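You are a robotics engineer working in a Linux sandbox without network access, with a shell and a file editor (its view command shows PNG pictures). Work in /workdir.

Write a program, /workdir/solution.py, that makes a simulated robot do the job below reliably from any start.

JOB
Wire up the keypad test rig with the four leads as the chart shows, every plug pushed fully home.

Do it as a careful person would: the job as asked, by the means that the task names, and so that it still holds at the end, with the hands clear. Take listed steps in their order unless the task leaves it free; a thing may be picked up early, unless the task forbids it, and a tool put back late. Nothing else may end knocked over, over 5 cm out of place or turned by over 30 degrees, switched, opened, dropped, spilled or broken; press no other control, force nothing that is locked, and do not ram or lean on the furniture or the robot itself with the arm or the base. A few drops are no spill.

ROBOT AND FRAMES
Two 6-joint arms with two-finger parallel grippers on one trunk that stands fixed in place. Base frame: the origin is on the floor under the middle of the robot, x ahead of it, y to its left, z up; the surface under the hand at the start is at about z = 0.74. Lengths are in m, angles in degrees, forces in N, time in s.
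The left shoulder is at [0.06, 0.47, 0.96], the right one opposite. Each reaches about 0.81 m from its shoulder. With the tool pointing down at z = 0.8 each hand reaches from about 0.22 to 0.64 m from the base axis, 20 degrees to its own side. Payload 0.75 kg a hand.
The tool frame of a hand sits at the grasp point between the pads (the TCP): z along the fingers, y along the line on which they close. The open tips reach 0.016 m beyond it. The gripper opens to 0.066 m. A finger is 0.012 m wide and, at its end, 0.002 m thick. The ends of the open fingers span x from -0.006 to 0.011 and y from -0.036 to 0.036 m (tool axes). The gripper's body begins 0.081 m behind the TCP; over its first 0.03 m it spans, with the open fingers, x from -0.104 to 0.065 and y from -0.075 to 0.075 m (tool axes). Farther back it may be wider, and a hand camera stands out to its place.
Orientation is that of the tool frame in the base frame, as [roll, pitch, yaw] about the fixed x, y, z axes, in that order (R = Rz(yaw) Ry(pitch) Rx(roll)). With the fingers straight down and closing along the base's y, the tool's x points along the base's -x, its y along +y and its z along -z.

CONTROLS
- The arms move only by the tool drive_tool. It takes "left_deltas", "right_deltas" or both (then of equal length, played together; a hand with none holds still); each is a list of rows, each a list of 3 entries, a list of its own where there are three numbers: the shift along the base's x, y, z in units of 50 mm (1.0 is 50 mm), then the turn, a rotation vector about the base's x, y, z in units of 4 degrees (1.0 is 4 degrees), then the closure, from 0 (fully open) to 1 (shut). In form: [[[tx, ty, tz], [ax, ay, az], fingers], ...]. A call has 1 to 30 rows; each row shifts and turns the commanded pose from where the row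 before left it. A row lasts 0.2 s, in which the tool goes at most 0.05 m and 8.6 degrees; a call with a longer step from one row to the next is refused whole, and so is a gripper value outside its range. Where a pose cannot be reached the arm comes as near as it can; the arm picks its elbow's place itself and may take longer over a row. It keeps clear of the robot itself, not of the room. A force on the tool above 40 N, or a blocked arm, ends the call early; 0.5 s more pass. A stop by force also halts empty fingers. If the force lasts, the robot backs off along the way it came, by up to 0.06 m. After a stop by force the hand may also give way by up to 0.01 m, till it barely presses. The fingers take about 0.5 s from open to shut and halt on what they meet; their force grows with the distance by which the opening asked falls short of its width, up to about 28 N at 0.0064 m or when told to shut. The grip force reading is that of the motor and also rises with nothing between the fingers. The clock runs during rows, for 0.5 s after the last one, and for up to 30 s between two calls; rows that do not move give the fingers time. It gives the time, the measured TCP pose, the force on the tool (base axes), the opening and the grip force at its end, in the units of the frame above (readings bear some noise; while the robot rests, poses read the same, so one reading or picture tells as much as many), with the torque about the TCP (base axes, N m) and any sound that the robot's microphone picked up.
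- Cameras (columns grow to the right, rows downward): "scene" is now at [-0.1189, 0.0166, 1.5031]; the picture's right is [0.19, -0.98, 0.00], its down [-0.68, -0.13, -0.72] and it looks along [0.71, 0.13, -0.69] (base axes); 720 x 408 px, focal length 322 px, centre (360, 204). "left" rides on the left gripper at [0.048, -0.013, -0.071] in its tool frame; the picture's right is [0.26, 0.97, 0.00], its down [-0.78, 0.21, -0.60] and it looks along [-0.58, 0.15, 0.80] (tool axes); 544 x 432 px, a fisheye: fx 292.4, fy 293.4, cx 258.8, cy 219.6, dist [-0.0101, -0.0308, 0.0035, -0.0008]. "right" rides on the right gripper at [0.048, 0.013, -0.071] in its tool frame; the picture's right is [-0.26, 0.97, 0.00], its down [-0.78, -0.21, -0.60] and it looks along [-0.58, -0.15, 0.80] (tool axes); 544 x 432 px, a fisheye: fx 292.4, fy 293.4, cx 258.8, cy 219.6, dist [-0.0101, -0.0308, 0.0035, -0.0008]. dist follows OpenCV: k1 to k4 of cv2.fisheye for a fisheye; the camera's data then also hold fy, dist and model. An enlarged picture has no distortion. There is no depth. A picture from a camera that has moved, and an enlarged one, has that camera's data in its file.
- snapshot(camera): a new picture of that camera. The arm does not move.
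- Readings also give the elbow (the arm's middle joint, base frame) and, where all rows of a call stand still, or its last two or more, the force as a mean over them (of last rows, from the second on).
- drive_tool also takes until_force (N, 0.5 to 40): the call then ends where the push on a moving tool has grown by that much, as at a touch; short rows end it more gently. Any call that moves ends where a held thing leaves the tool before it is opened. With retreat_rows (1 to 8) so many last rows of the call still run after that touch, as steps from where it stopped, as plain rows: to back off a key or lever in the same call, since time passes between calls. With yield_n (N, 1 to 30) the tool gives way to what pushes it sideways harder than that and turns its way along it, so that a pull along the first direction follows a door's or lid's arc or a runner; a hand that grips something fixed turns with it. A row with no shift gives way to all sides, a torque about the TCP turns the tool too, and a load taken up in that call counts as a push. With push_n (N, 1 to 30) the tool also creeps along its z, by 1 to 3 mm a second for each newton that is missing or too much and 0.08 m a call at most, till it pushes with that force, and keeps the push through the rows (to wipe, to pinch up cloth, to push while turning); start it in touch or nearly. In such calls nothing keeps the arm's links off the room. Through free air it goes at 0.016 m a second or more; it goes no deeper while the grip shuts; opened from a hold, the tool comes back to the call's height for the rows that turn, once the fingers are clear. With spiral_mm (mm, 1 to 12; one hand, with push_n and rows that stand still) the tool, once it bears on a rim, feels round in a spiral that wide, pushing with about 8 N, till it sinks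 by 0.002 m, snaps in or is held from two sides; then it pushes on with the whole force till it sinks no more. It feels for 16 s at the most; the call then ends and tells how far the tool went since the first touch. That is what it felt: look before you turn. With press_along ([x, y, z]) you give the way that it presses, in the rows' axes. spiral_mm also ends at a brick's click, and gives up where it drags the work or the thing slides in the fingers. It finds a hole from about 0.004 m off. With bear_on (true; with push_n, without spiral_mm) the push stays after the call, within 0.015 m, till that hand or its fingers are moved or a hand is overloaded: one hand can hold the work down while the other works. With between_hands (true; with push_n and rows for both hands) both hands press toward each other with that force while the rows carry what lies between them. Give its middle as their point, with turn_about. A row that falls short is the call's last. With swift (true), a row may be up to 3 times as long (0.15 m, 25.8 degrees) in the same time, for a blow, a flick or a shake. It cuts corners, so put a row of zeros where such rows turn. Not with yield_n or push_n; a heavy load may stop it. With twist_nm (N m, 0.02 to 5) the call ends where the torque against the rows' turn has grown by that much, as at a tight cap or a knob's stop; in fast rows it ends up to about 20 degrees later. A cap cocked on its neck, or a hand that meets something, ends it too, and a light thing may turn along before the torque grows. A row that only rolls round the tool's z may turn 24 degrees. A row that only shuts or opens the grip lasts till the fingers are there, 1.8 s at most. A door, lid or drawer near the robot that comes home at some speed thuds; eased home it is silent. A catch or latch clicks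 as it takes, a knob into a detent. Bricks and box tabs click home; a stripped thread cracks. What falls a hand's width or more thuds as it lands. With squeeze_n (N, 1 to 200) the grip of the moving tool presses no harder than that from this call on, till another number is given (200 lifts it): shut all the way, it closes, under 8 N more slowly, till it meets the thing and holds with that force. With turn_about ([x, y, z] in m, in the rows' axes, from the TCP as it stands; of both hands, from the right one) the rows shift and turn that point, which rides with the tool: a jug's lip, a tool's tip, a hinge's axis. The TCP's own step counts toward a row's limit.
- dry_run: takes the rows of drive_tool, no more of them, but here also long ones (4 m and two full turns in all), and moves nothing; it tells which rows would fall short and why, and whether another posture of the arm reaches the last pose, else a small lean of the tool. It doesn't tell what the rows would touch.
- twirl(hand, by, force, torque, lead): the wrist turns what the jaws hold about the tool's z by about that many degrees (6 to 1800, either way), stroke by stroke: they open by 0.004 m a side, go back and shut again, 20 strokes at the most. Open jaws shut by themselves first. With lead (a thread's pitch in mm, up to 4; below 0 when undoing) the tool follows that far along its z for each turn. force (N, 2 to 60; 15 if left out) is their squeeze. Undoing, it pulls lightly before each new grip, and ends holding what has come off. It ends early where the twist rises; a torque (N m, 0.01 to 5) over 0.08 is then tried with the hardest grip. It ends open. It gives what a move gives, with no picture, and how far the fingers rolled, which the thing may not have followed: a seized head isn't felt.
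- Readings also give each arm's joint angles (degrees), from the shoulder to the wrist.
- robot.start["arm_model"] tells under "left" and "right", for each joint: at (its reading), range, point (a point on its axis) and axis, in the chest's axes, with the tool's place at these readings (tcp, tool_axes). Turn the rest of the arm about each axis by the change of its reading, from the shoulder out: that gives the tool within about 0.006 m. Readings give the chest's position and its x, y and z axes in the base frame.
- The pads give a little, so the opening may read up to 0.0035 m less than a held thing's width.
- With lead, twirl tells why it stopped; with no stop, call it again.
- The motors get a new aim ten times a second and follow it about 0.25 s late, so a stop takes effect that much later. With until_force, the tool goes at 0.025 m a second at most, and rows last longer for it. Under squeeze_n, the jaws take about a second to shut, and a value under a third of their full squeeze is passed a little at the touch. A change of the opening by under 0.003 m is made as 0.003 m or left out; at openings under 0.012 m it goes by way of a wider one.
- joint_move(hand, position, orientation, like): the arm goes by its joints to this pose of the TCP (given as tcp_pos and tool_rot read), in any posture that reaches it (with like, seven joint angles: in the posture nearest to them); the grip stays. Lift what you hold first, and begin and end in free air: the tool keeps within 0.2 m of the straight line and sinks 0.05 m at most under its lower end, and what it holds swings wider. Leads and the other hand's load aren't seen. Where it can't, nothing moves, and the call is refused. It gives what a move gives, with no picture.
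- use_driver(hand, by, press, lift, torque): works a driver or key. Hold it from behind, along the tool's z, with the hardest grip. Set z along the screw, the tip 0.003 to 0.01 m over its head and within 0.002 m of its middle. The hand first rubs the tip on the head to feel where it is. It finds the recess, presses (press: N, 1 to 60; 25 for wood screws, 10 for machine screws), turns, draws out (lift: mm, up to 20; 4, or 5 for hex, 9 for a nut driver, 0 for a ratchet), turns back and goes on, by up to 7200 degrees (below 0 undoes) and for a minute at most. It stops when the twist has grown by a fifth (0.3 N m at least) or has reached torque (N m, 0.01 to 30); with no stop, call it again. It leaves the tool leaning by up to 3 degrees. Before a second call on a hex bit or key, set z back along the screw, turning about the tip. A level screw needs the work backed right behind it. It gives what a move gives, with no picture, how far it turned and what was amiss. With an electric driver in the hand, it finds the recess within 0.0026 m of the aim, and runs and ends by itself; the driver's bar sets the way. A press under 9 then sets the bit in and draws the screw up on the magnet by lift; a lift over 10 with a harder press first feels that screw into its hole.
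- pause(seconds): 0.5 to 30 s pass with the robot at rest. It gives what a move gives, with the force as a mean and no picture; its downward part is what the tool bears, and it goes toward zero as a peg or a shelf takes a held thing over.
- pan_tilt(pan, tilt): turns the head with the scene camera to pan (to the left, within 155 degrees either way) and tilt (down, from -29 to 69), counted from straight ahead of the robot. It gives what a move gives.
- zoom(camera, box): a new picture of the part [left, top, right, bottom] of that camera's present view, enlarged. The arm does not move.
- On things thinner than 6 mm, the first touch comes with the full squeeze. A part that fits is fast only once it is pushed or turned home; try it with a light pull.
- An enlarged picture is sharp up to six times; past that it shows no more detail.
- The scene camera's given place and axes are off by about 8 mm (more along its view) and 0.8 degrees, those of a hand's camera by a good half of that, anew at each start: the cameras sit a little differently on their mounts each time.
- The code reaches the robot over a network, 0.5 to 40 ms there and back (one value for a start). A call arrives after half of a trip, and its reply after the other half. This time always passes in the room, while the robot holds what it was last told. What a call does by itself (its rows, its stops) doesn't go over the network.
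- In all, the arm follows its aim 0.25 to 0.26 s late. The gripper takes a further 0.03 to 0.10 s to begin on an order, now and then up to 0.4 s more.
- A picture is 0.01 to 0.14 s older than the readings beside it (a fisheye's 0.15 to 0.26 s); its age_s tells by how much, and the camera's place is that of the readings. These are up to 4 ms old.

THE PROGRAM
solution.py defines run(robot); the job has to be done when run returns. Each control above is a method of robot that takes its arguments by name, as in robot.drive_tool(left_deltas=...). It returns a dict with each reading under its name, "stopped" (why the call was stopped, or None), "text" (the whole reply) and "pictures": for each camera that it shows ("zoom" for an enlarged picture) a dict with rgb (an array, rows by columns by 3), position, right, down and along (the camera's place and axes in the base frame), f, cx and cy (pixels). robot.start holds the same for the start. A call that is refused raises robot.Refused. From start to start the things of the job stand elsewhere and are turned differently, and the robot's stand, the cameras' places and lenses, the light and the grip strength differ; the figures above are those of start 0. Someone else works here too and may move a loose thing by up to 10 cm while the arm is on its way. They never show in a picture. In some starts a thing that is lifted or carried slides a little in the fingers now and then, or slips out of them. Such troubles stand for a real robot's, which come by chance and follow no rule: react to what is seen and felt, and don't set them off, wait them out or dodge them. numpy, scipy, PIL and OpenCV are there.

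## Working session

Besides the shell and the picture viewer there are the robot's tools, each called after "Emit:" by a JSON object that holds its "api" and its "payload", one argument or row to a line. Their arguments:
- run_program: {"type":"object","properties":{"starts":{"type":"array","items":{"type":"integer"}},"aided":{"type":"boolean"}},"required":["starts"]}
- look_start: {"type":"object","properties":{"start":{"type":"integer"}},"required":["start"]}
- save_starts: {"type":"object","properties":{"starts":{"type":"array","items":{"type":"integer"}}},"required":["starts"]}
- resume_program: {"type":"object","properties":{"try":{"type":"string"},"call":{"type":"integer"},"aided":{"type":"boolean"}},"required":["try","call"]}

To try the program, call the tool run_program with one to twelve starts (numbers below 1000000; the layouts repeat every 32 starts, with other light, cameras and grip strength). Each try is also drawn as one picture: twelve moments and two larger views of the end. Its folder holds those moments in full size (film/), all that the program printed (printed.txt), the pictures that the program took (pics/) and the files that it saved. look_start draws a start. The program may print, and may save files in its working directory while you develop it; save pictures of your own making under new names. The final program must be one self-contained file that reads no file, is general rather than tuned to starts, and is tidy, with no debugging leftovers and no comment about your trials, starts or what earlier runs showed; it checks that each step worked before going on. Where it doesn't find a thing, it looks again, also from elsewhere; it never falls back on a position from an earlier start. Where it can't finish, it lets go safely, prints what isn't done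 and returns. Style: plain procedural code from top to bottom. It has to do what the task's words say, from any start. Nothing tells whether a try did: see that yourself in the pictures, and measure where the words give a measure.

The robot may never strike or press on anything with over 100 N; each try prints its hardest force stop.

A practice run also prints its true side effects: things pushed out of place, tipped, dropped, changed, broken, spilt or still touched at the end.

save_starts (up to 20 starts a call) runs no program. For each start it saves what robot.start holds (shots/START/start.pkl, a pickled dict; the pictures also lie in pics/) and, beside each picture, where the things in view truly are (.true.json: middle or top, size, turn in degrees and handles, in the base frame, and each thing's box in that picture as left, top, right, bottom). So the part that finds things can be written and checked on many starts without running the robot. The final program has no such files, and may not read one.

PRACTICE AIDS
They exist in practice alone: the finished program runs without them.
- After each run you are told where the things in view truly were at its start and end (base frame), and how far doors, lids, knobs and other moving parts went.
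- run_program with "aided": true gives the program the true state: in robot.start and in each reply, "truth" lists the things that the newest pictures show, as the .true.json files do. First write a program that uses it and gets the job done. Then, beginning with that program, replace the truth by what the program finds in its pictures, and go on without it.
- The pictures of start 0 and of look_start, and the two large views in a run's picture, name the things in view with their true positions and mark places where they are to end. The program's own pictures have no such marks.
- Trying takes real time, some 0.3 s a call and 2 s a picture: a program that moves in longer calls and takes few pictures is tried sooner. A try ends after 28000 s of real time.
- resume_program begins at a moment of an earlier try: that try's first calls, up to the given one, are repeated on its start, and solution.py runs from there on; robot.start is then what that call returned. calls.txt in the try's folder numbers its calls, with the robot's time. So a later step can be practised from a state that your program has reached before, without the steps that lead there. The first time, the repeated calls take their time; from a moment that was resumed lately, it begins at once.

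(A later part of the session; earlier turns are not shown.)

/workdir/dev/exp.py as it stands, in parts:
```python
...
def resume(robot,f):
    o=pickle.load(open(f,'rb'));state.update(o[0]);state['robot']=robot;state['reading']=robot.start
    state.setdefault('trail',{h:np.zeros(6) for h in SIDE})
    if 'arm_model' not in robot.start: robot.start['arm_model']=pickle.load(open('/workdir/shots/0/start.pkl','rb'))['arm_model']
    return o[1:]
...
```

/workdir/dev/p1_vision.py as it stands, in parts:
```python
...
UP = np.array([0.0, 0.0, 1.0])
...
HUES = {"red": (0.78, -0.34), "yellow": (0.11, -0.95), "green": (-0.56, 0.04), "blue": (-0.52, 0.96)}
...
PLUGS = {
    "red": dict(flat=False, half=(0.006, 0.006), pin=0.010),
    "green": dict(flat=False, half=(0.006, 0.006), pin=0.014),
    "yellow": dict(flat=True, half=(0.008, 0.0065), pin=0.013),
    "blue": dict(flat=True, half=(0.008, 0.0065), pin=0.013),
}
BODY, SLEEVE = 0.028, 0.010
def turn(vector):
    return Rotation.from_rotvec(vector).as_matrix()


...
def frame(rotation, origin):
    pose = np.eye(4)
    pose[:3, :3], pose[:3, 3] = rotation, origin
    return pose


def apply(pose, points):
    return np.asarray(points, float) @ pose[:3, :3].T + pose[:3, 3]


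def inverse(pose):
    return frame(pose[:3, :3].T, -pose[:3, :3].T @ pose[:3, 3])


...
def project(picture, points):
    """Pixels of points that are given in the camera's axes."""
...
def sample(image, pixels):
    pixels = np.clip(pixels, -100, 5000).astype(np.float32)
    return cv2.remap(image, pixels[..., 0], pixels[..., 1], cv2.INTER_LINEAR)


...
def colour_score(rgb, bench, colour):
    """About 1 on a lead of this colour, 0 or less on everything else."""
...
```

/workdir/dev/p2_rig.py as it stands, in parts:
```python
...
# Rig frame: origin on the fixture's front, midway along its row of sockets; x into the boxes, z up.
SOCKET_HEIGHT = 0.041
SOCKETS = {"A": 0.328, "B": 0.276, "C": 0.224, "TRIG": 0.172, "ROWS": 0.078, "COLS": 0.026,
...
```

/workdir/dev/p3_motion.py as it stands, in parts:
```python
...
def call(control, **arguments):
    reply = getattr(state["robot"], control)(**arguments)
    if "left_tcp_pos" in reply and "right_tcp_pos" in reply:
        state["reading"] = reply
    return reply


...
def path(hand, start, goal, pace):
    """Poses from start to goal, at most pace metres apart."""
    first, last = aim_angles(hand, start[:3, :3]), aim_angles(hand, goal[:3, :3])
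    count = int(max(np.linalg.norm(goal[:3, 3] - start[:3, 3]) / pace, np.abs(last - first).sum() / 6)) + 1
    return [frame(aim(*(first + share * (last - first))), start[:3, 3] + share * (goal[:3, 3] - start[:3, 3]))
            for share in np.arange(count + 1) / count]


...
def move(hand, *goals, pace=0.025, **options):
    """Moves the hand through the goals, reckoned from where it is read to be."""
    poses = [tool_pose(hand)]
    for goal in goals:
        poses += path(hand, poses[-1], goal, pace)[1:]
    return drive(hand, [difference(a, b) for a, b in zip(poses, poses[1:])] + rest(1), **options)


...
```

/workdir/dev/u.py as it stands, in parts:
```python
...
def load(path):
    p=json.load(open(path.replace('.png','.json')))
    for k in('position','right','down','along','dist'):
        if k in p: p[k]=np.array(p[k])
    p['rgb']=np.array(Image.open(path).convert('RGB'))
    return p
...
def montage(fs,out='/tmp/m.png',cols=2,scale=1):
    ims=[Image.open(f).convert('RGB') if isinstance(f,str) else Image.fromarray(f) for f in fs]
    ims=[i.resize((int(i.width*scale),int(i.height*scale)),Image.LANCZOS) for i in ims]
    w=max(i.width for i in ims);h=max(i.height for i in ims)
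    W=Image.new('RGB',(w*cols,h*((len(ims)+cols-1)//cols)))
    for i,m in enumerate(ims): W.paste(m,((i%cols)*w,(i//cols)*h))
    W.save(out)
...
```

Emit:
{"api": "run_program", "payload": {
  "starts": [0,1,2,3,4,7,8,10,12,13,14,15],
  "aided": true
}}

```text
start 0: the program ran to its end; ended at 12 s after 14 calls; force stops 0; side effects: none; picture: runs/020_start0/film.png
truly, at the start (base frame, m): red lead middle [0.485, 0.048, 0.743]; red plug middle [0.476, 0.23, 0.746], turned 3.0 degrees; red plug middle [0.493, -0.133, 0.746], turned -177.0 degrees; yellow lead middle [0.424, 0.209, 0.743]; yellow plug middle [0.448, 0.446, 0.746], turned -6.0 degrees; yellow plug middle [0.4, -0.028, 0.746], turned 175.0 degrees; green lead middle [0.333, 0.155, 0.743]; green plug middle [0.33, 0.394, 0.746], turned 1.0 degrees; green plug middle [0.336, -0.084, 0.746], turned -179.0 degrees; blue lead middle [0.388, 0.122, 0.742]; blue plug middle [0.386, 0.395, 0.746], turned 0.0 degrees; blue plug middle [0.39, -0.151, 0.746], turned -179.0 degrees
truly, at the end (base frame, m): red lead middle [0.485, 0.048, 0.743]; red plug middle [0.476, 0.23, 0.746], turned 3.0 degrees; red plug middle [0.493, -0.133, 0.746], turned -177.0 degrees; yellow lead middle [0.424, 0.209, 0.743]; yellow plug middle [0.448, 0.446, 0.746], turned -6.0 degrees; yellow plug middle [0.4, -0.028, 0.746], turned 175.0 degrees; green lead middle [0.333, 0.155, 0.743]; green plug middle [0.33, 0.394, 0.746], turned 1.0 degrees; green plug middle [0.336, -0.084, 0.746], turned -179.0 degrees; blue lead middle [0.388, 0.122, 0.742]; blue plug middle [0.386, 0.395, 0.746], turned 0.0 degrees; blue plug middle [0.39, -0.151, 0.746], turned -179.0 degrees; top frame middle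 [0.46, -0.442, 0.761], turned -90.0 degrees; green membrane middle [0.46, -0.53, 0.757], turned -90.0 degrees; parts rest middle [0.46, -0.53, 0.748], turned -90.0 degrees; blue dome sheet middle [0.46, -0.618, 0.759], turned -90.0 degrees
   7.5  mount left 0.99 [2.19 1.3  2.02] [147. 139. 113.]
  10.7  rig [542.77  61.68 781.  ] [-0.  -0.   0.3] 202 {'red': ['LAMP', '5 V'], 'yellow': ['C', 'ROWS'], 'green': ['TRIG', 'START'], 'blue': ['A', 'COLS']}

start 1: the program ran to its end; ended at 12 s after 14 calls; force stops 0; side effects: none; picture: runs/020_start1/film.png
truly, at the start (base frame, m): red lead middle [0.481, 0.034, 0.743]; red plug middle [0.464, 0.215, 0.746], turned 5.0 degrees; red plug middle [0.498, -0.147, 0.746], turned -175.0 degrees; yellow lead middle [0.432, 0.084, 0.743]; yellow plug middle [0.402, 0.321, 0.746], turned 7.0 degrees; yellow plug middle [0.463, -0.152, 0.746], turned -173.0 degrees; green lead middle [0.339, 0.101, 0.743]; green plug middle [0.332, 0.34, 0.746], turned 2.0 degrees; green plug middle [0.346, -0.138, 0.746], turned -178.0 degrees; blue lead middle [0.32, 0.206, 0.742]; blue plug middle [0.321, 0.48, 0.746], turned 0.0 degrees; blue plug middle [0.317, -0.067, 0.746], turned 180.0 degrees
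truly, at the end (base frame, m): red lead middle [0.481, 0.034, 0.743]; red plug middle [0.464, 0.215, 0.746], turned 5.0 degrees; red plug middle [0.498, -0.147, 0.746], turned -175.0 degrees; yellow lead middle [0.432, 0.084, 0.743]; yellow plug middle [0.402, 0.321, 0.746], turned 7.0 degrees; yellow plug middle [0.463, -0.152, 0.746], turned -173.0 degrees; green lead middle [0.339, 0.101, 0.743]; green plug middle [0.332, 0.34, 0.746], turned 2.0 degrees; green plug middle [0.346, -0.138, 0.746], turned -178.0 degrees; blue lead middle [0.32, 0.206, 0.742]; blue plug middle [0.321, 0.48, 0.746], turned 0.0 degrees; blue plug middle [0.317, -0.067, 0.746], turned 180.0 degrees; top frame middle [0.46, -0.442, 0.761], turned -90.0 degrees; green membrane middle [0.46, -0.53, 0.757], turned -90.0 degrees; parts rest middle [0.46, -0.53, 0.748], turned -90.0 degrees; blue dome sheet middle [0.46, -0.618, 0.759], turned -90.0 degrees
   8.0  mount left 1.00 [ 6.31  5.82 -0.36] [132. 131. 113.]
  11.2  rig [537.25  64.31 781.  ] [-0.   -0.    0.09] 199 {'red': ['LAMP', '5 V'], 'yellow': ['C', 'ROWS'], 'green': ['TRIG', 'START'], 'blue': ['A', 'COLS']}

start 2: the program ran to its end; ended at 12 s after 14 calls; force stops 0; side effects: none; picture: runs/020_start2/film.png
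truly, at the start (base frame, m): red lead middle [0.477, 0.123, 0.743]; red plug middle [0.455, 0.303, 0.746], turned 5.0 degrees; red plug middle [0.499, -0.057, 0.746], turned -173.0 degrees; yellow lead middle [0.463, 0.035, 0.744]; yellow plug middle [0.509, 0.269, 0.746], turned -9.0 degrees; yellow plug middle [0.435, -0.202, 0.746], turned 176.0 degrees; green lead middle [0.393, 0.116, 0.743]; green plug middle [0.355, 0.352, 0.746], turned 9.0 degrees; green plug middle [0.43, -0.12, 0.746], turned -171.0 degrees; blue lead middle [0.325, 0.058, 0.742]; blue plug middle [0.297, 0.33, 0.746], turned 6.0 degrees; blue plug middle [0.351, -0.214, 0.746], turned -174.0 degrees
truly, at the end (base frame, m): red lead middle [0.477, 0.123, 0.743]; red plug middle [0.455, 0.303, 0.746], turned 5.0 degrees; red plug middle [0.499, -0.057, 0.746], turned -173.0 degrees; yellow lead middle [0.463, 0.035, 0.744]; yellow plug middle [0.509, 0.269, 0.746], turned -9.0 degrees; yellow plug middle [0.435, -0.202, 0.746], turned 176.0 degrees; green lead middle [0.393, 0.116, 0.743]; green plug middle [0.355, 0.352, 0.746], turned 9.0 degrees; green plug middle [0.43, -0.12, 0.746], turned -171.0 degrees; blue lead middle [0.325, 0.058, 0.742]; blue plug middle [0.297, 0.33, 0.746], turned 6.0 degrees; blue plug middle [0.351, -0.214, 0.746], turned -174.0 degrees; top frame middle [0.46, -0.442, 0.761], turned -90.0 degrees; green membrane middle [0.46, -0.53, 0.757], turned -90.0 degrees; parts rest middle [0.46, -0.53, 0.748], turned -90.0 degrees; blue dome sheet middle [0.46, -0.618, 0.759], turned -90.0 degrees
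   7.8  mount left 0.97 [ 4.47 -2.67  4.04] [149. 135. 111.]
  10.8  rig [545.56  61.86 781.  ] [ 0.    0.   -0.24] 207 {'red': ['LAMP', '5 V'], 'yellow': ['C', 'ROWS'], 'green': ['TRIG', 'START'], 'blue': ['A', 'COLS']}

start 3: the program ran to its end; ended at 12 s after 14 calls; force stops 0; side effects: none; picture: runs/020_start3/film.png
truly, at the start (base frame, m): red lead middle [0.402, 0.269, 0.743]; red plug middle [0.395, 0.45, 0.746], turned 5.0 degrees; red plug middle [0.414, 0.088, 0.746], turned -170.0 degrees; yellow lead middle [0.422, 0.134, 0.743]; yellow plug middle [0.436, 0.372, 0.746], turned -4.0 degrees; yellow plug middle [0.41, -0.104, 0.746], turned 177.0 degrees; green lead middle [0.375, 0.142, 0.743]; green plug middle [0.372, 0.381, 0.746], turned 1.0 degrees; green plug middle [0.378, -0.097, 0.746], turned -179.0 degrees; blue lead middle [0.262, 0.185, 0.742]; blue plug middle [0.261, 0.459, 0.746], turned 0.0 degrees; blue plug middle [0.263, -0.088, 0.746], turned -180.0 degrees
truly, at the end (base frame, m): red lead middle [0.402, 0.269, 0.743]; red plug middle [0.395, 0.45, 0.746], turned 5.0 degrees; red plug middle [0.414, 0.088, 0.746], turned -170.0 degrees; yellow lead middle [0.422, 0.134, 0.743]; yellow plug middle [0.436, 0.372, 0.746], turned -4.0 degrees; yellow plug middle [0.41, -0.104, 0.746], turned 177.0 degrees; green lead middle [0.375, 0.142, 0.743]; green plug middle [0.372, 0.381, 0.746], turned 1.0 degrees; green plug middle [0.378, -0.097, 0.746], turned -179.0 degrees; blue lead middle [0.262, 0.185, 0.742]; blue plug middle [0.261, 0.459, 0.746], turned 0.0 degrees; blue plug middle [0.263, -0.088, 0.746], turned -180.0 degrees; top frame middle [0.41, -0.342, 0.761], turned -90.0 degrees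; green membrane middle [0.41, -0.43, 0.757], turned -90.0 degrees; parts rest middle [0.41, -0.43, 0.748], turned -90.0 degrees; blue dome sheet middle [0.41, -0.518, 0.759], turned -90.0 degrees
   7.8  mount left 0.97 [-6.11  0.57  6.95] [119. 113.  93.]
  11.1  rig [469.87 162.91 781.  ] [0.   0.   0.53] 215 {'red': ['LAMP', '5 V'], 'yellow': ['C', 'ROWS'], 'green': ['TRIG', 'START'], 'blue': ['A', 'COLS']}

start 4: the program ran to its end; ended at 12 s after 14 calls; force stops 0; side effects: none; picture: runs/020_start4/film.png
truly, at the start (base frame, m): red lead middle [0.444, 0.131, 0.744]; red plug middle [0.458, 0.312, 0.746], turned -1.0 degrees; red plug middle [0.419, -0.049, 0.746], turned 171.0 degrees; yellow lead middle [0.388, 0.039, 0.743]; yellow plug middle [0.4, 0.277, 0.746], turned -3.0 degrees; yellow plug middle [0.376, -0.199, 0.746], turned 177.0 degrees; green lead middle [0.351, 0.118, 0.743]; green plug middle [0.363, 0.357, 0.746], turned -3.0 degrees; green plug middle [0.339, -0.12, 0.746], turned 177.0 degrees; blue lead middle [0.423, 0.137, 0.742]; blue plug middle [0.403, 0.409, 0.746], turned 9.0 degrees; blue plug middle [0.477, -0.127, 0.746], turned -166.0 degrees
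truly, at the end (base frame, m): red lead middle [0.444, 0.131, 0.744]; red plug middle [0.458, 0.312, 0.746], turned -1.0 degrees; red plug middle [0.419, -0.049, 0.746], turned 171.0 degrees; yellow lead middle [0.388, 0.039, 0.743]; yellow plug middle [0.4, 0.277, 0.746], turned -3.0 degrees; yellow plug middle [0.376, -0.199, 0.746], turned 177.0 degrees; green lead middle [0.351, 0.118, 0.743]; green plug middle [0.363, 0.357, 0.746], turned -3.0 degrees; green plug middle [0.339, -0.12, 0.746], turned 177.0 degrees; blue lead middle [0.423, 0.137, 0.742]; blue plug middle [0.403, 0.409, 0.746], turned 9.0 degrees; blue plug middle [0.477, -0.127, 0.746], turned -166.0 degrees; top frame middle [0.46, -0.392, 0.761], turned -90.0 degrees; green membrane middle [0.46, -0.48, 0.757], turned -90.0 degrees; parts rest middle [0.46, -0.48, 0.748], turned -90.0 degrees; blue dome sheet middle [0.46, -0.568, 0.759], turned -90.0 degrees
   7.8  mount left 0.99 [ 2.15 -6.05  9.38] [160. 152. 126.]
  11.0  rig [528.13 101.54 781.  ] [-0.    0.   -0.08] 206 {'red': ['LAMP', '5 V'], 'yellow': ['C', 'ROWS'], 'green': ['TRIG', 'START'], 'blue': ['A', 'COLS']}

start 7: the program ran to its end; ended at 11 s after 14 calls; force stops 0; side effects: none; picture: runs/020_start7/film.png
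truly, at the start (base frame, m): red lead middle [0.426, 0.088, 0.745]; red plug middle [0.406, 0.268, 0.746], turned 14.0 degrees; red plug middle [0.408, -0.09, 0.746], turned 166.0 degrees; yellow lead middle [0.394, 0.12, 0.743]; yellow plug middle [0.435, 0.354, 0.746], turned -5.0 degrees; yellow plug middle [0.365, -0.115, 0.746], turned 179.0 degrees; green lead middle [0.34, 0.111, 0.743]; green plug middle [0.385, 0.346, 0.746], turned -11.0 degrees; green plug middle [0.295, -0.124, 0.746], turned 169.0 degrees; blue lead middle [0.279, 0.27, 0.742]; blue plug middle [0.282, 0.544, 0.746], turned -1.0 degrees; blue plug middle [0.276, -0.003, 0.746], turned 179.0 degrees
truly, at the end (base frame, m): red lead middle [0.426, 0.088, 0.745]; red plug middle [0.406, 0.268, 0.746], turned 14.0 degrees; red plug middle [0.408, -0.09, 0.746], turned 166.0 degrees; yellow lead middle [0.394, 0.12, 0.743]; yellow plug middle [0.435, 0.354, 0.746], turned -5.0 degrees; yellow plug middle [0.365, -0.115, 0.746], turned 179.0 degrees; green lead middle [0.34, 0.111, 0.743]; green plug middle [0.385, 0.346, 0.746], turned -11.0 degrees; green plug middle [0.295, -0.124, 0.746], turned 169.0 degrees; blue lead middle [0.279, 0.27, 0.742]; blue plug middle [0.282, 0.544, 0.746], turned -1.0 degrees; blue plug middle [0.276, -0.003, 0.746], turned 179.0 degrees; top frame middle [0.41, -0.392, 0.761], turned -90.0 degrees; green membrane middle [0.41, -0.48, 0.757], turned -90.0 degrees; parts rest middle [0.41, -0.48, 0.748], turned -90.0 degrees; blue dome sheet middle [0.41, -0.568, 0.759], turned -90.0 degrees
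   7.0  mount left 0.97 [ 3.35 -5.08 -4.46] [143. 132. 110.]
  10.3  rig [485.06 116.32 781.  ] [-0.   -0.    0.06] 198 {'red': ['LAMP', '5 V'], 'yellow': ['C', 'ROWS'], 'green': ['TRIG', 'START'], 'blue': ['A', 'COLS']}

start 8: the program ran to its end; ended at 12 s after 14 calls; force stops 0; side effects: none; picture: runs/020_start8/film.png
truly, at the start (base frame, m): red lead middle [0.461, 0.152, 0.743]; red plug middle [0.49, 0.332, 0.746], turned -9.0 degrees; red plug middle [0.431, -0.027, 0.746], turned 171.0 degrees; yellow lead middle [0.398, 0.157, 0.743]; yellow plug middle [0.417, 0.394, 0.746], turned -4.0 degrees; yellow plug middle [0.356, -0.077, 0.747], turned 162.0 degrees; green lead middle [0.34, 0.229, 0.746]; green plug middle [0.309, 0.462, 0.746], turned -161.0 degrees; green plug middle [0.335, -0.009, 0.746], turned 1.0 degrees; blue lead middle [0.367, 0.069, 0.742]; blue plug middle [0.31, 0.336, 0.746], turned 12.0 degrees; blue plug middle [0.419, -0.2, 0.746], turned -168.0 degrees
truly, at the end (base frame, m): red lead middle [0.461, 0.152, 0.743]; red plug middle [0.49, 0.332, 0.746], turned -9.0 degrees; red plug middle [0.431, -0.027, 0.746], turned 171.0 degrees; yellow lead middle [0.398, 0.157, 0.743]; yellow plug middle [0.417, 0.394, 0.746], turned -4.0 degrees; yellow plug middle [0.356, -0.077, 0.747], turned 162.0 degrees; green lead middle [0.34, 0.229, 0.746]; green plug middle [0.309, 0.462, 0.746], turned -161.0 degrees; green plug middle [0.335, -0.009, 0.746], turned 1.0 degrees; blue lead middle [0.367, 0.069, 0.742]; blue plug middle [0.31, 0.336, 0.746], turned 12.0 degrees; blue plug middle [0.419, -0.2, 0.746], turned -168.0 degrees; top frame middle [0.46, -0.392, 0.761], turned -90.0 degrees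; green membrane middle [0.46, -0.48, 0.757], turned -90.0 degrees; parts rest middle [0.46, -0.48, 0.748], turned -90.0 degrees; blue dome sheet middle [0.46, -0.568, 0.759], turned -90.0 degrees
   7.8  mount left 0.99 [-4.26  4.01 10.37] [116. 110.  94.]
  11.1  rig [534.53 111.72 781.  ] [-0.   -0.    0.96] 201 {'red': ['LAMP', '5 V'], 'yellow': ['C', 'ROWS'], 'green': ['TRIG', 'START'], 'blue': ['A', 'COLS']}

start 10: the program ran to its end; ended at 12 s after 14 calls; force stops 0; side effects: none; picture: runs/020_start10/film.png
truly, at the start (base frame, m): red lead middle [0.445, 0.009, 0.743]; red plug middle [0.48, 0.187, 0.746], turned -5.0 degrees; red plug middle [0.416, -0.17, 0.746], turned 174.0 degrees; yellow lead middle [0.432, 0.051, 0.743]; yellow plug middle [0.405, 0.282, 0.746], turned -6.0 degrees; yellow plug middle [0.474, -0.181, 0.746], turned -175.0 degrees; green lead middle [0.424, 0.035, 0.745]; green plug middle [0.47, 0.268, 0.746], turned -1.0 degrees; green plug middle [0.357, -0.193, 0.746], turned 166.0 degrees; blue lead middle [0.279, -0.008, 0.742]; blue plug middle [0.291, 0.265, 0.746], turned -3.0 degrees; blue plug middle [0.265, -0.281, 0.746], turned 177.0 degrees
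truly, at the end (base frame, m): red lead middle [0.445, 0.009, 0.743]; red plug middle [0.48, 0.187, 0.746], turned -5.0 degrees; red plug middle [0.416, -0.17, 0.746], turned 174.0 degrees; yellow lead middle [0.432, 0.051, 0.743]; yellow plug middle [0.405, 0.282, 0.746], turned -6.0 degrees; yellow plug middle [0.474, -0.181, 0.746], turned -175.0 degrees; green lead middle [0.424, 0.035, 0.745]; green plug middle [0.47, 0.268, 0.746], turned -1.0 degrees; green plug middle [0.357, -0.193, 0.746], turned 166.0 degrees; blue lead middle [0.279, -0.008, 0.742]; blue plug middle [0.291, 0.265, 0.746], turned -3.0 degrees; blue plug middle [0.265, -0.281, 0.746], turned 177.0 degrees; top frame middle [0.46, -0.442, 0.761], turned -90.0 degrees; green membrane middle [0.46, -0.53, 0.757], turned -90.0 degrees; parts rest middle [0.46, -0.53, 0.748], turned -90.0 degrees; blue dome sheet middle [0.46, -0.618, 0.759], turned -90.0 degrees
   7.8  mount left 1.00 [ 0.11  7.38 10.96] [135. 129. 108.]
  11.3  rig [528.13  55.97 781.  ] [0.   0.   0.16] 201 {'red': ['LAMP', '5 V'], 'yellow': ['C', 'ROWS'], 'green': ['TRIG', 'START'], 'blue': ['A', 'COLS']}

start 12: the program ran to its end; ended at 12 s after 14 calls; force stops 0; side effects: none; picture: runs/020_start12/film.png
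truly, at the start (base frame, m): red lead middle [0.415, -0.013, 0.743]; red plug middle [0.392, 0.167, 0.746], turned 13.0 degrees; red plug middle [0.415, -0.194, 0.746], turned 178.0 degrees; yellow lead middle [0.37, 0.017, 0.743]; yellow plug middle [0.389, 0.255, 0.746], turned -6.0 degrees; yellow plug middle [0.35, -0.221, 0.746], turned 175.0 degrees; green lead middle [0.443, 0.025, 0.743]; green plug middle [0.423, 0.263, 0.746], turned 6.0 degrees; green plug middle [0.463, -0.213, 0.746], turned -175.0 degrees; blue lead middle [0.332, 0.172, 0.742]; blue plug middle [0.376, 0.442, 0.746], turned -9.0 degrees; blue plug middle [0.287, -0.098, 0.746], turned 171.0 degrees
truly, at the end (base frame, m): red lead middle [0.415, -0.013, 0.743]; red plug middle [0.392, 0.167, 0.746], turned 13.0 degrees; red plug middle [0.415, -0.194, 0.746], turned 178.0 degrees; yellow lead middle [0.37, 0.017, 0.743]; yellow plug middle [0.389, 0.255, 0.746], turned -6.0 degrees; yellow plug middle [0.35, -0.221, 0.746], turned 175.0 degrees; green lead middle [0.443, 0.025, 0.743]; green plug middle [0.423, 0.263, 0.746], turned 6.0 degrees; green plug middle [0.463, -0.213, 0.746], turned -175.0 degrees; blue lead middle [0.332, 0.172, 0.742]; blue plug middle [0.376, 0.442, 0.746], turned -9.0 degrees; blue plug middle [0.287, -0.098, 0.746], turned 171.0 degrees; top frame middle [0.46, -0.442, 0.761], turned -90.0 degrees; green membrane middle [0.46, -0.53, 0.757], turned -90.0 degrees; parts rest middle [0.46, -0.53, 0.748], turned -90.0 degrees; blue dome sheet middle [0.46, -0.618, 0.759], turned -90.0 degrees
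   7.3  mount left 0.95 [-9.45 -1.16  8.44] [131. 124. 105.]
  10.5  rig [540.   64.5 781. ] [ 0.  -0.  -0.1] 203 {'red': ['LAMP', '5 V'], 'yellow': ['C', 'ROWS'], 'green': ['TRIG', 'START'], 'blue': ['A', 'COLS']}

start 13: the program ran to its end; ended at 11 s after 14 calls; force stops 0; side effects: none; picture: runs/020_start13/film.png
truly, at the start (base frame, m): red lead middle [0.419, 0.175, 0.743]; red plug middle [0.425, 0.357, 0.746], turned -2.0 degrees; red plug middle [0.413, -0.006, 0.746], turned 178.0 degrees; yellow lead middle [0.329, 0.189, 0.743]; yellow plug middle [0.322, 0.426, 0.746], turned 3.0 degrees; yellow plug middle [0.345, -0.047, 0.747], turned -168.0 degrees; green lead middle [0.38, 0.179, 0.743]; green plug middle [0.376, 0.418, 0.746], turned 1.0 degrees; green plug middle [0.384, -0.06, 0.746], turned -179.0 degrees; blue lead middle [0.343, 0.072, 0.742]; blue plug middle [0.361, 0.344, 0.746], turned -1.0 degrees; blue plug middle [0.318, -0.2, 0.746], turned 175.0 degrees; wiring chart middle [0.763, 0.103, 0.99], turned -91.0 degrees
truly, at the end (base frame, m): red lead middle [0.419, 0.175, 0.743]; red plug middle [0.425, 0.357, 0.746], turned -2.0 degrees; red plug middle [0.413, -0.006, 0.746], turned 178.0 degrees; yellow lead middle [0.329, 0.189, 0.743]; yellow plug middle [0.322, 0.426, 0.746], turned 3.0 degrees; yellow plug middle [0.345, -0.047, 0.747], turned -168.0 degrees; green lead middle [0.38, 0.179, 0.743]; green plug middle [0.376, 0.418, 0.746], turned 1.0 degrees; green plug middle [0.384, -0.06, 0.746], turned -179.0 degrees; blue lead middle [0.343, 0.072, 0.742]; blue plug middle [0.361, 0.344, 0.746], turned -1.0 degrees; blue plug middle [0.318, -0.2, 0.746], turned 175.0 degrees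; top frame middle [0.41, -0.442, 0.761], turned -90.0 degrees; green membrane middle [0.41, -0.53, 0.757], turned -90.0 degrees; parts rest middle [0.41, -0.53, 0.748], turned -90.0 degrees; blue dome sheet middle [0.41, -0.618, 0.759], turned -90.0 degrees
   7.2  mount left 0.97 [ 0.29 -1.4   1.1 ] [134. 122.  98.]
  10.3  rig [472.57  63.93 781.  ] [-0.   -0.    0.22] 202 {'red': ['LAMP', '5 V'], 'yellow': ['C', 'ROWS'], 'green': ['TRIG', 'START'], 'blue': ['A', 'COLS']}

start 14: the program ran to its end; ended at 12 s after 14 calls; force stops 0; side effects: none; picture: runs/020_start14/film.png
truly, at the start (base frame, m): red lead middle [0.405, 0.157, 0.744]; red plug middle [0.393, 0.337, 0.746], turned 8.0 degrees; red plug middle [0.383, -0.022, 0.746], turned 170.0 degrees; yellow lead middle [0.402, 0.087, 0.743]; yellow plug middle [0.361, 0.32, 0.746], turned 5.0 degrees; yellow plug middle [0.444, -0.145, 0.746], turned -170.0 degrees; green lead middle [0.341, 0.272, 0.743]; green plug middle [0.363, 0.509, 0.746], turned -5.0 degrees; green plug middle [0.324, 0.033, 0.746], turned 175.0 degrees; blue lead middle [0.239, 0.213, 0.742]; blue plug middle [0.225, 0.486, 0.746], turned 3.0 degrees; blue plug middle [0.253, -0.06, 0.746], turned -177.0 degrees; wiring chart middle [0.759, 0.2, 0.99], turned -90.0 degrees
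truly, at the end (base frame, m): red lead middle [0.405, 0.157, 0.744]; red plug middle [0.393, 0.337, 0.746], turned 8.0 degrees; red plug middle [0.383, -0.022, 0.746], turned 170.0 degrees; yellow lead middle [0.402, 0.087, 0.743]; yellow plug middle [0.361, 0.32, 0.746], turned 5.0 degrees; yellow plug middle [0.444, -0.145, 0.746], turned -170.0 degrees; green lead middle [0.341, 0.272, 0.743]; green plug middle [0.363, 0.509, 0.746], turned -5.0 degrees; green plug middle [0.324, 0.033, 0.746], turned 175.0 degrees; blue lead middle [0.239, 0.213, 0.742]; blue plug middle [0.225, 0.486, 0.746], turned 3.0 degrees; blue plug middle [0.253, -0.06, 0.746], turned -177.0 degrees; top frame middle [0.41, -0.342, 0.761], turned -90.0 degrees; green membrane middle [0.41, -0.43, 0.757], turned -90.0 degrees; parts rest middle [0.41, -0.43, 0.748], turned -90.0 degrees; blue dome sheet middle [0.41, -0.518, 0.759], turned -90.0 degrees
   7.7  mount left 0.97 [-1.36  3.72 -7.74] [131. 128. 113.]
  10.9  rig [460.  166.5 781. ] [0.   0.   0.19] 204 {'red': ['LAMP', '5 V'], 'yellow': ['C', 'ROWS'], 'green': ['TRIG', 'START'], 'blue': ['A', 'COLS']}

start 15: the program ran to its end; ended at 11 s after 14 calls; force stops 0; side effects: none; picture: runs/020_start15/film.png
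truly, at the start (base frame, m): red lead middle [0.491, 0.059, 0.743]; red plug middle [0.503, 0.24, 0.746], turned -7.0 degrees; red plug middle [0.495, -0.123, 0.746], turned -176.0 degrees; yellow lead middle [0.385, 0.192, 0.743]; yellow plug middle [0.37, 0.43, 0.746], turned 3.0 degrees; yellow plug middle [0.399, -0.046, 0.746], turned -177.0 degrees; green lead middle [0.447, 0.074, 0.743]; green plug middle [0.484, 0.31, 0.746], turned -8.0 degrees; green plug middle [0.411, -0.162, 0.746], turned 171.0 degrees; blue lead middle [0.342, 0.228, 0.742]; blue plug middle [0.35, 0.501, 0.746], turned -2.0 degrees; blue plug middle [0.333, -0.046, 0.746], turned 178.0 degrees
truly, at the end (base frame, m): red lead middle [0.491, 0.059, 0.743]; red plug middle [0.503, 0.24, 0.746], turned -7.0 degrees; red plug middle [0.495, -0.123, 0.746], turned -176.0 degrees; yellow lead middle [0.385, 0.192, 0.743]; yellow plug middle [0.37, 0.43, 0.746], turned 3.0 degrees; yellow plug middle [0.399, -0.046, 0.746], turned -177.0 degrees; green lead middle [0.447, 0.074, 0.743]; green plug middle [0.484, 0.31, 0.746], turned -8.0 degrees; green plug middle [0.411, -0.162, 0.746], turned 171.0 degrees; blue lead middle [0.342, 0.228, 0.742]; blue plug middle [0.35, 0.501, 0.746], turned -2.0 degrees; blue plug middle [0.333, -0.046, 0.746], turned 178.0 degrees; top frame middle [0.46, -0.442, 0.761], turned -90.0 degrees; green membrane middle [0.46, -0.53, 0.757], turned -90.0 degrees; parts rest middle [0.46, -0.53, 0.748], turned -90.0 degrees; blue dome sheet middle [0.46, -0.618, 0.759], turned -90.0 degrees
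   7.0  mount left 0.89 [ 3.48 -2.89 -2.8 ] [175. 163. 129.]
  10.2  rig [548.38  65.09 781.  ] [ 0.   -0.   -0.29] 210 {'red': ['LAMP', '5 V'], 'yellow': ['C', 'ROWS'], 'green': ['TRIG', 'START'], 'blue': ['A', 'COLS']}
```

```bash
cd /workdir/dev; sed -i 's/^SOCKET_HEIGHT = 0.041/SOCKET_HEIGHT = 0.045/' p2_rig.py; cat > p2b_bench.py <<'E'
from p2_rig import *

# The map of the bench has a cell for each mm: rows run back from the box fronts, columns from left to right.
MAP_CORNER = np.array([0.0, 0.53])
MAP_SIZE = (320, 950)
CELL = 0.001


def map_cell(points):
    """Column and row of points of the rig frame."""
    return ((MAP_CORNER - np.asarray(points)[..., :2]) / CELL)[..., ::-1]


def map_point(column, row):
    """The point of the rig frame, at half a plug's height over the bench, that a cell shows."""
    return np.stack([MAP_CORNER[0] - row * CELL, MAP_CORNER[1] - column * CELL, 0 * row + 0.006 - SOCKET_HEIGHT], -1)


def bench_map(pictures, rig):
    """The bench from above, put together from pictures of one camera; rig is the rig's pose in that camera."""
    points = apply(rig, map_point(*np.mgrid[:MAP_SIZE[0], :MAP_SIZE[1]][::-1]))
    view, best = np.zeros((*MAP_SIZE, 3), np.uint8), np.full(MAP_SIZE, 1.0)
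    for picture in pictures:
        pixels = project(picture, points)
        off_centre = np.abs(2 * pixels / picture["rgb"].shape[1::-1] - 1).max(2)
        nearer = off_centre < best
        view[nearer], best[nearer] = sample(picture["rgb"], pixels)[nearer], off_centre[nearer]
    return view


def lead_scores(view, bench):
    scores = {colour: colour_score(cv2.GaussianBlur(view, (0, 0), 0.7), bench, colour) for colour in HUES}
    strongest = np.max(list(scores.values()), axis=0)
    for score in scores.values():
        score[(score < strongest) | (view.max(2) < 0.3 * max(bench))] = 0
        score[:5] = 0
    return scores


def find_plugs(score, colour):
    """Poses in the rig frame of up to two plugs that lie on the bench, with how well each shows."""
    lead = np.clip((score - 0.15) / 0.4, 0, 1)
    rows, columns = np.mgrid[-30:31, -30:31] * CELL
    half = PLUGS[colour]["half"][0]
    headings = np.radians(np.arange(0, 360, 10))
    fits = []
    for heading in headings:
        along = -rows * np.cos(heading) - columns * np.sin(heading)
        across = np.abs(rows * np.sin(heading) - columns * np.cos(heading))
        zones = [(0.55, (np.abs(along) < 0.012) & (across < half - 0.001) & (across > 0.002)),
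                 (0.2, (np.abs(along) < 0.012) & (across <= 0.002)),
                 (0.25, (along < -0.016) & (along > -0.026) & (across < 0.002)),
                 (-0.4, (np.abs(along) < 0.014) & (across > half + 0.004) & (across < half + 0.008)),
                 (-0.2, (along < -0.018) & (along > -0.026) & (across > 0.0065) & (across < 0.01)),
                 (-0.4, (along > 0.018) & (along < 0.028) & (across < half))]
        kernel = sum(weight * zone / zone.sum() for weight, zone in zones).astype(np.float32)
        fits.append(cv2.filter2D(lead, -1, kernel, borderType=cv2.BORDER_CONSTANT))
    fits, plugs = np.array(fits), []
    best = fits.max(0)
    for _ in range(2):
        near_top = np.maximum(fits - best.max() + 0.06, 0)
        _, quality, _, (column, row) = cv2.minMaxLoc(best)
        if quality < 0.55:
            break
        k, r, c = np.nonzero(near_top)
        same = ((np.hypot(r - row, c - column) < 8) & (np.cos(headings[k] - headings[fits[:, row, column].argmax()]) > 0))
        weight = near_top[k, r, c] * same
        axes = turn(UP * np.angle(weight @ np.exp(1j * headings[k])))
        middle = map_point(weight @ c / weight.sum(), weight @ r / weight.sum())
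        plugs.append((frame(axes, middle + axes[:, 0] * BODY / 2), quality))
        cv2.circle(best, (column, row), 16, 0.0, -1)
    return plugs
E
cat > t.py <<'E'
from p2b_bench import *
import pickle,glob,time
from u import *
np.set_printoptions(precision=1,suppress=True,linewidth=200)
ims=[]
for s in (0,1,2,3,4,7,8,10,12,13,14,15):
    st,pics,T=pickle.load(open('../runs/020_start%d/state.pkl'%s,'rb'));T=T['things'] if isinstance(T,dict) else T
    seen=inverse(st['scene'])@st['rig'];t0=time.time()
    view=bench_map(pics,seen);sc=lead_scores(view,st['bench']['scene'])
    A=[];B=[];Q=[];dh=[]
    im=view.copy()
    for c in HUES:
        for P,q in find_plugs(sc[c],c):
            m=apply(P,[PLUGS[c]['pin']/2-.019,0,0]);w=apply(st['rig'],m)
            t=min([t for t in T if t['name']==c+' plug'],key=lambda t:np.linalg.norm(t['centre']-w))
            A.append(m[:2]);B.append(t['centre'][:2]);Q.append(q);dh.append((np.degrees(np.arctan2(P[1,0],P[0,0]))-90-t['yaw']+180)%360-180)
            a,b=map_cell(apply(P,[[0,0,0],[.02,0,0]])).astype(int);cv2.arrowedLine(im,tuple(map(int,a)),tuple(map(int,b)),(255,255,255),1)
    M,_=cv2.estimateAffinePartial2D(np.array(A)*1000,np.array(B)*1000,ransacReprojThreshold=8)
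    res=np.array(A)*1000@M[:,:2].T+M[:,2]-np.array(B)*1000
    F=np.linalg.lstsq(np.c_[np.array(A),np.ones(len(A))],np.array(B),rcond=None)[0]
    print(s,len(A),'scale %.4f rot %.2f'%(np.hypot(*M[0,:2]),np.degrees(np.arctan2(M[1,0],M[0,0]))),M[:,2],'sx %.3f'%F[0,0],'res',np.abs(res).max(0),'minq %.2f'%min(Q),np.array(dh),'%.1fs'%(time.time()-t0))
    ims.append(im)
montage(ims[:8],cols=2)
E
python t.py
```

```text
0 8 scale 0.9950 rot 0.03 [523.9  65.2] sx 0.997 res [0.7 1. ] minq 0.97 [-1.5  1.1  4.  -3.1  0.2 -1.5  0.   0. ] 2.5s
1 8 scale 0.9964 rot 0.06 [524.   65.1] sx 1.002 res [1.  1.2] minq 0.95 [-0.3  2.3  3.  -0.7  0.4 -0.7 -0.  -1.3] 2.4s
2 8 scale 0.9965 rot 0.01 [524.1  64.9] sx 1.005 res [1.2 0.9] minq 0.97 [ 1.5 -0.8  3.7  1.3  0.6 -0.7  2.8 -1.7] 2.4s
3 8 scale 0.9955 rot -0.00 [473.9 164.6] sx 0.999 res [0.7 1. ] minq 0.96 [ 0.6 -0.7  2.9 -1.6  0.6 -1.7  1.1 -1.2] 2.4s
4 8 scale 0.9954 rot -0.03 [524.  114.6] sx 0.994 res [0.7 1. ] minq 0.94 [-1.3  0.5  1.   3.  -0.8  1.1  1.9  0. ] 2.4s
7 8 scale 0.9968 rot 0.06 [474.3 115. ] sx 0.999 res [0.6 0.8] minq 0.97 [ 0.5  0.6  1.  -2.1 -1.   1.7  1.1 -1.8] 2.4s
8 8 scale 0.9965 rot 0.02 [523.9 115. ] sx 0.996 res [0.7 0.7] minq 0.98 [   1.6   -1.2   -2.    -0.5 -179.5  179.5   -2.    -0.9] 2.4s
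10 8 scale 0.9962 rot -0.08 [523.7  64.5] sx 1.005 res [1.9 0.7] minq 0.94 [ 1.3 -0.2 -1.3  4.  -1.2  0.6 -0.1  6.5] 2.4s
12 8 scale 0.9961 rot 0.02 [523.8  65.1] sx 1.006 res [1.  0.9] minq 0.98 [ 1.1 -0.9  3.3 -1.3  1.5 -0.8  0.8 -1.5] 2.4s
13 8 scale 0.9959 rot -0.01 [474.  65.] sx 1.010 res [0.8 0.7] minq 0.99 [-0.8  0.6 -1.  -3.   0.7 -0.5  1.6  0.4] 2.4s
14 8 scale 0.9948 rot 0.03 [473.9 164.8] sx 1.000 res [0.7 0.8] minq 0.95 [-0.3  1.5 -4.4  0.2 -0.3  1.6  1.2 -0.9] 2.4s
15 8 scale 0.9966 rot 0.02 [524.  65.] sx 1.002 res [1. 1.] minq 0.96 [-0.7  2.  -3.   2.3  0.1  2.4  1.6 -0.7] 2.4s
```

View /tmp/m.png

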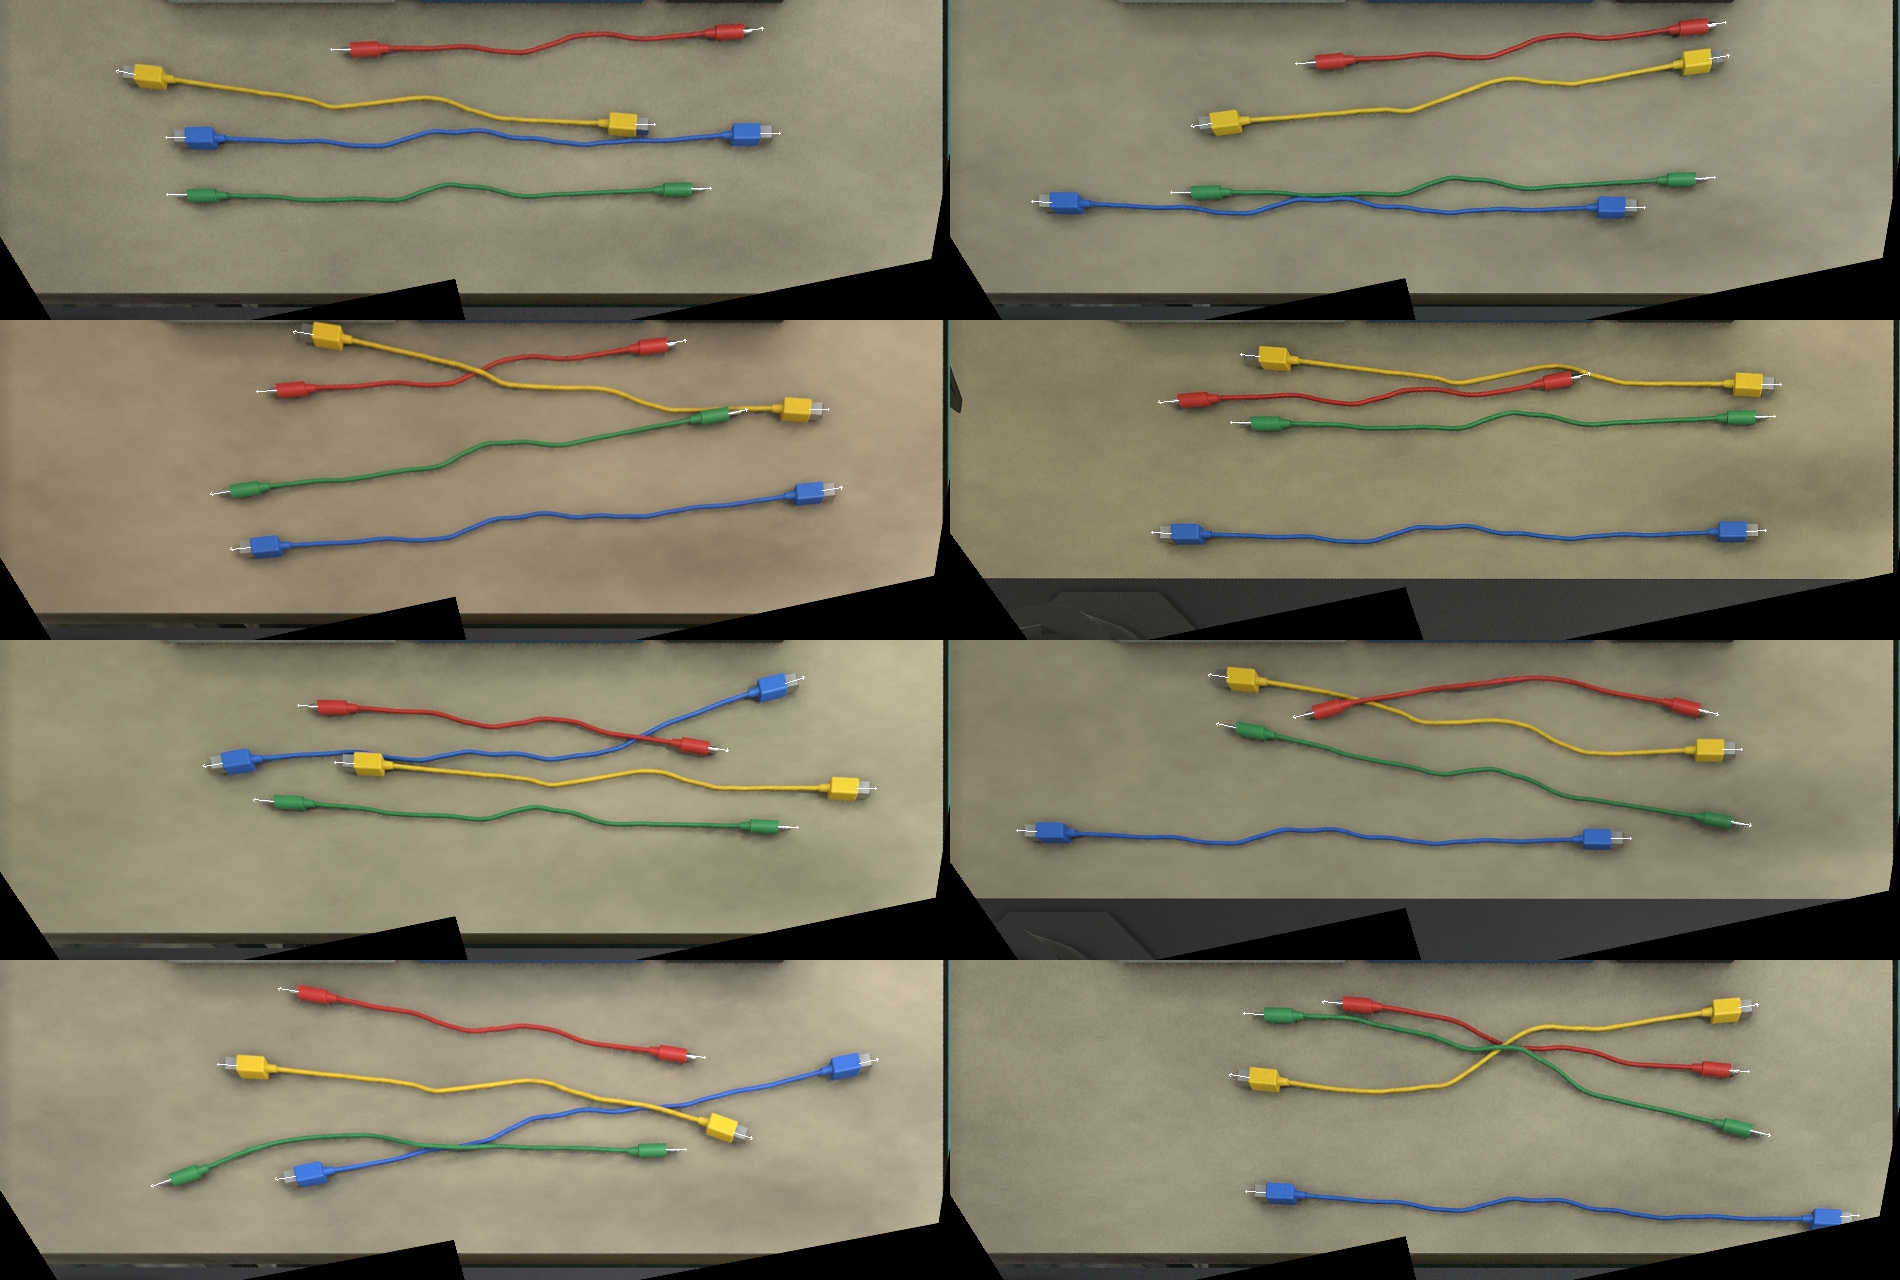

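```bash
cd /workdir; cat > solution.py <<'E'
import sys; sys.path.insert(0,'/workdir/dev')
from exp import *
def run(robot):
    resume(robot,'/workdir/runs/020_start14/state.pkl');h='left'
    state['closure'][h]=0
    move(h,frame(aim(0,0),[.28,.3,.95]),frame(aim(90,20),[.25,.38,.87]))
    call('snapshot',camera=h)
    move(h,frame(aim(130,20),[.30,.36,.84]))
    call('snapshot',camera=h)
E
```

```text
(no output)
```

Emit:
{"api": "resume_program", "payload": {
  "try": "020_start14",
  "call": 14
}}

```text
start 14: the program ran to its end; ended at 20 s after 4 calls; force stops 0; side effects: none; picture: runs/021_start14/film.png
truly, at the start (base frame, m): red lead middle [0.405, 0.157, 0.744]; red plug middle [0.393, 0.337, 0.746], turned 8.0 degrees; red plug middle [0.383, -0.022, 0.746], turned 170.0 degrees; yellow lead middle [0.402, 0.087, 0.743]; yellow plug middle [0.361, 0.32, 0.746], turned 5.0 degrees; yellow plug middle [0.444, -0.145, 0.746], turned -170.0 degrees; green lead middle [0.341, 0.272, 0.743]; green plug middle [0.363, 0.509, 0.746], turned -5.0 degrees; green plug middle [0.324, 0.033, 0.746], turned 175.0 degrees; blue lead middle [0.239, 0.213, 0.742]; blue plug middle [0.225, 0.486, 0.746], turned 3.0 degrees; blue plug middle [0.253, -0.06, 0.746], turned -177.0 degrees; wiring chart middle [0.759, 0.2, 0.99], turned -90.0 degrees
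truly, at the end (base frame, m): red lead middle [0.405, 0.157, 0.744]; red plug middle [0.393, 0.337, 0.746], turned 8.0 degrees; red plug middle [0.383, -0.022, 0.746], turned 170.0 degrees; yellow lead middle [0.402, 0.087, 0.743]; yellow plug middle [0.361, 0.32, 0.746], turned 5.0 degrees; yellow plug middle [0.444, -0.145, 0.746], turned -170.0 degrees; green lead middle [0.341, 0.272, 0.743]; green plug middle [0.363, 0.509, 0.746], turned -5.0 degrees; green plug middle [0.324, 0.033, 0.746], turned 175.0 degrees; blue lead middle [0.239, 0.213, 0.742]; blue plug middle [0.225, 0.486, 0.746], turned 3.0 degrees; blue plug middle [0.253, -0.06, 0.746], turned -177.0 degrees; top frame middle [0.41, -0.342, 0.761], turned -90.0 degrees; green membrane middle [0.41, -0.43, 0.757], turned -90.0 degrees; parts rest middle [0.41, -0.43, 0.748], turned -90.0 degrees; blue dome sheet middle [0.41, -0.518, 0.759], turned -90.0 degrees
```

```bash
cd /workdir/dev; python -c "
from u import *
import glob
d=sorted(glob.glob('../runs/*'))[-1]
fs=sorted(glob.glob(d+'/pics/*.png'))[-2:]
print(fs)
montage(fs,cols=2,scale=1.6)"
```

```text
['../runs/021_start14/pics/020_left.png', '../runs/021_start14/pics/022_left.png']
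```

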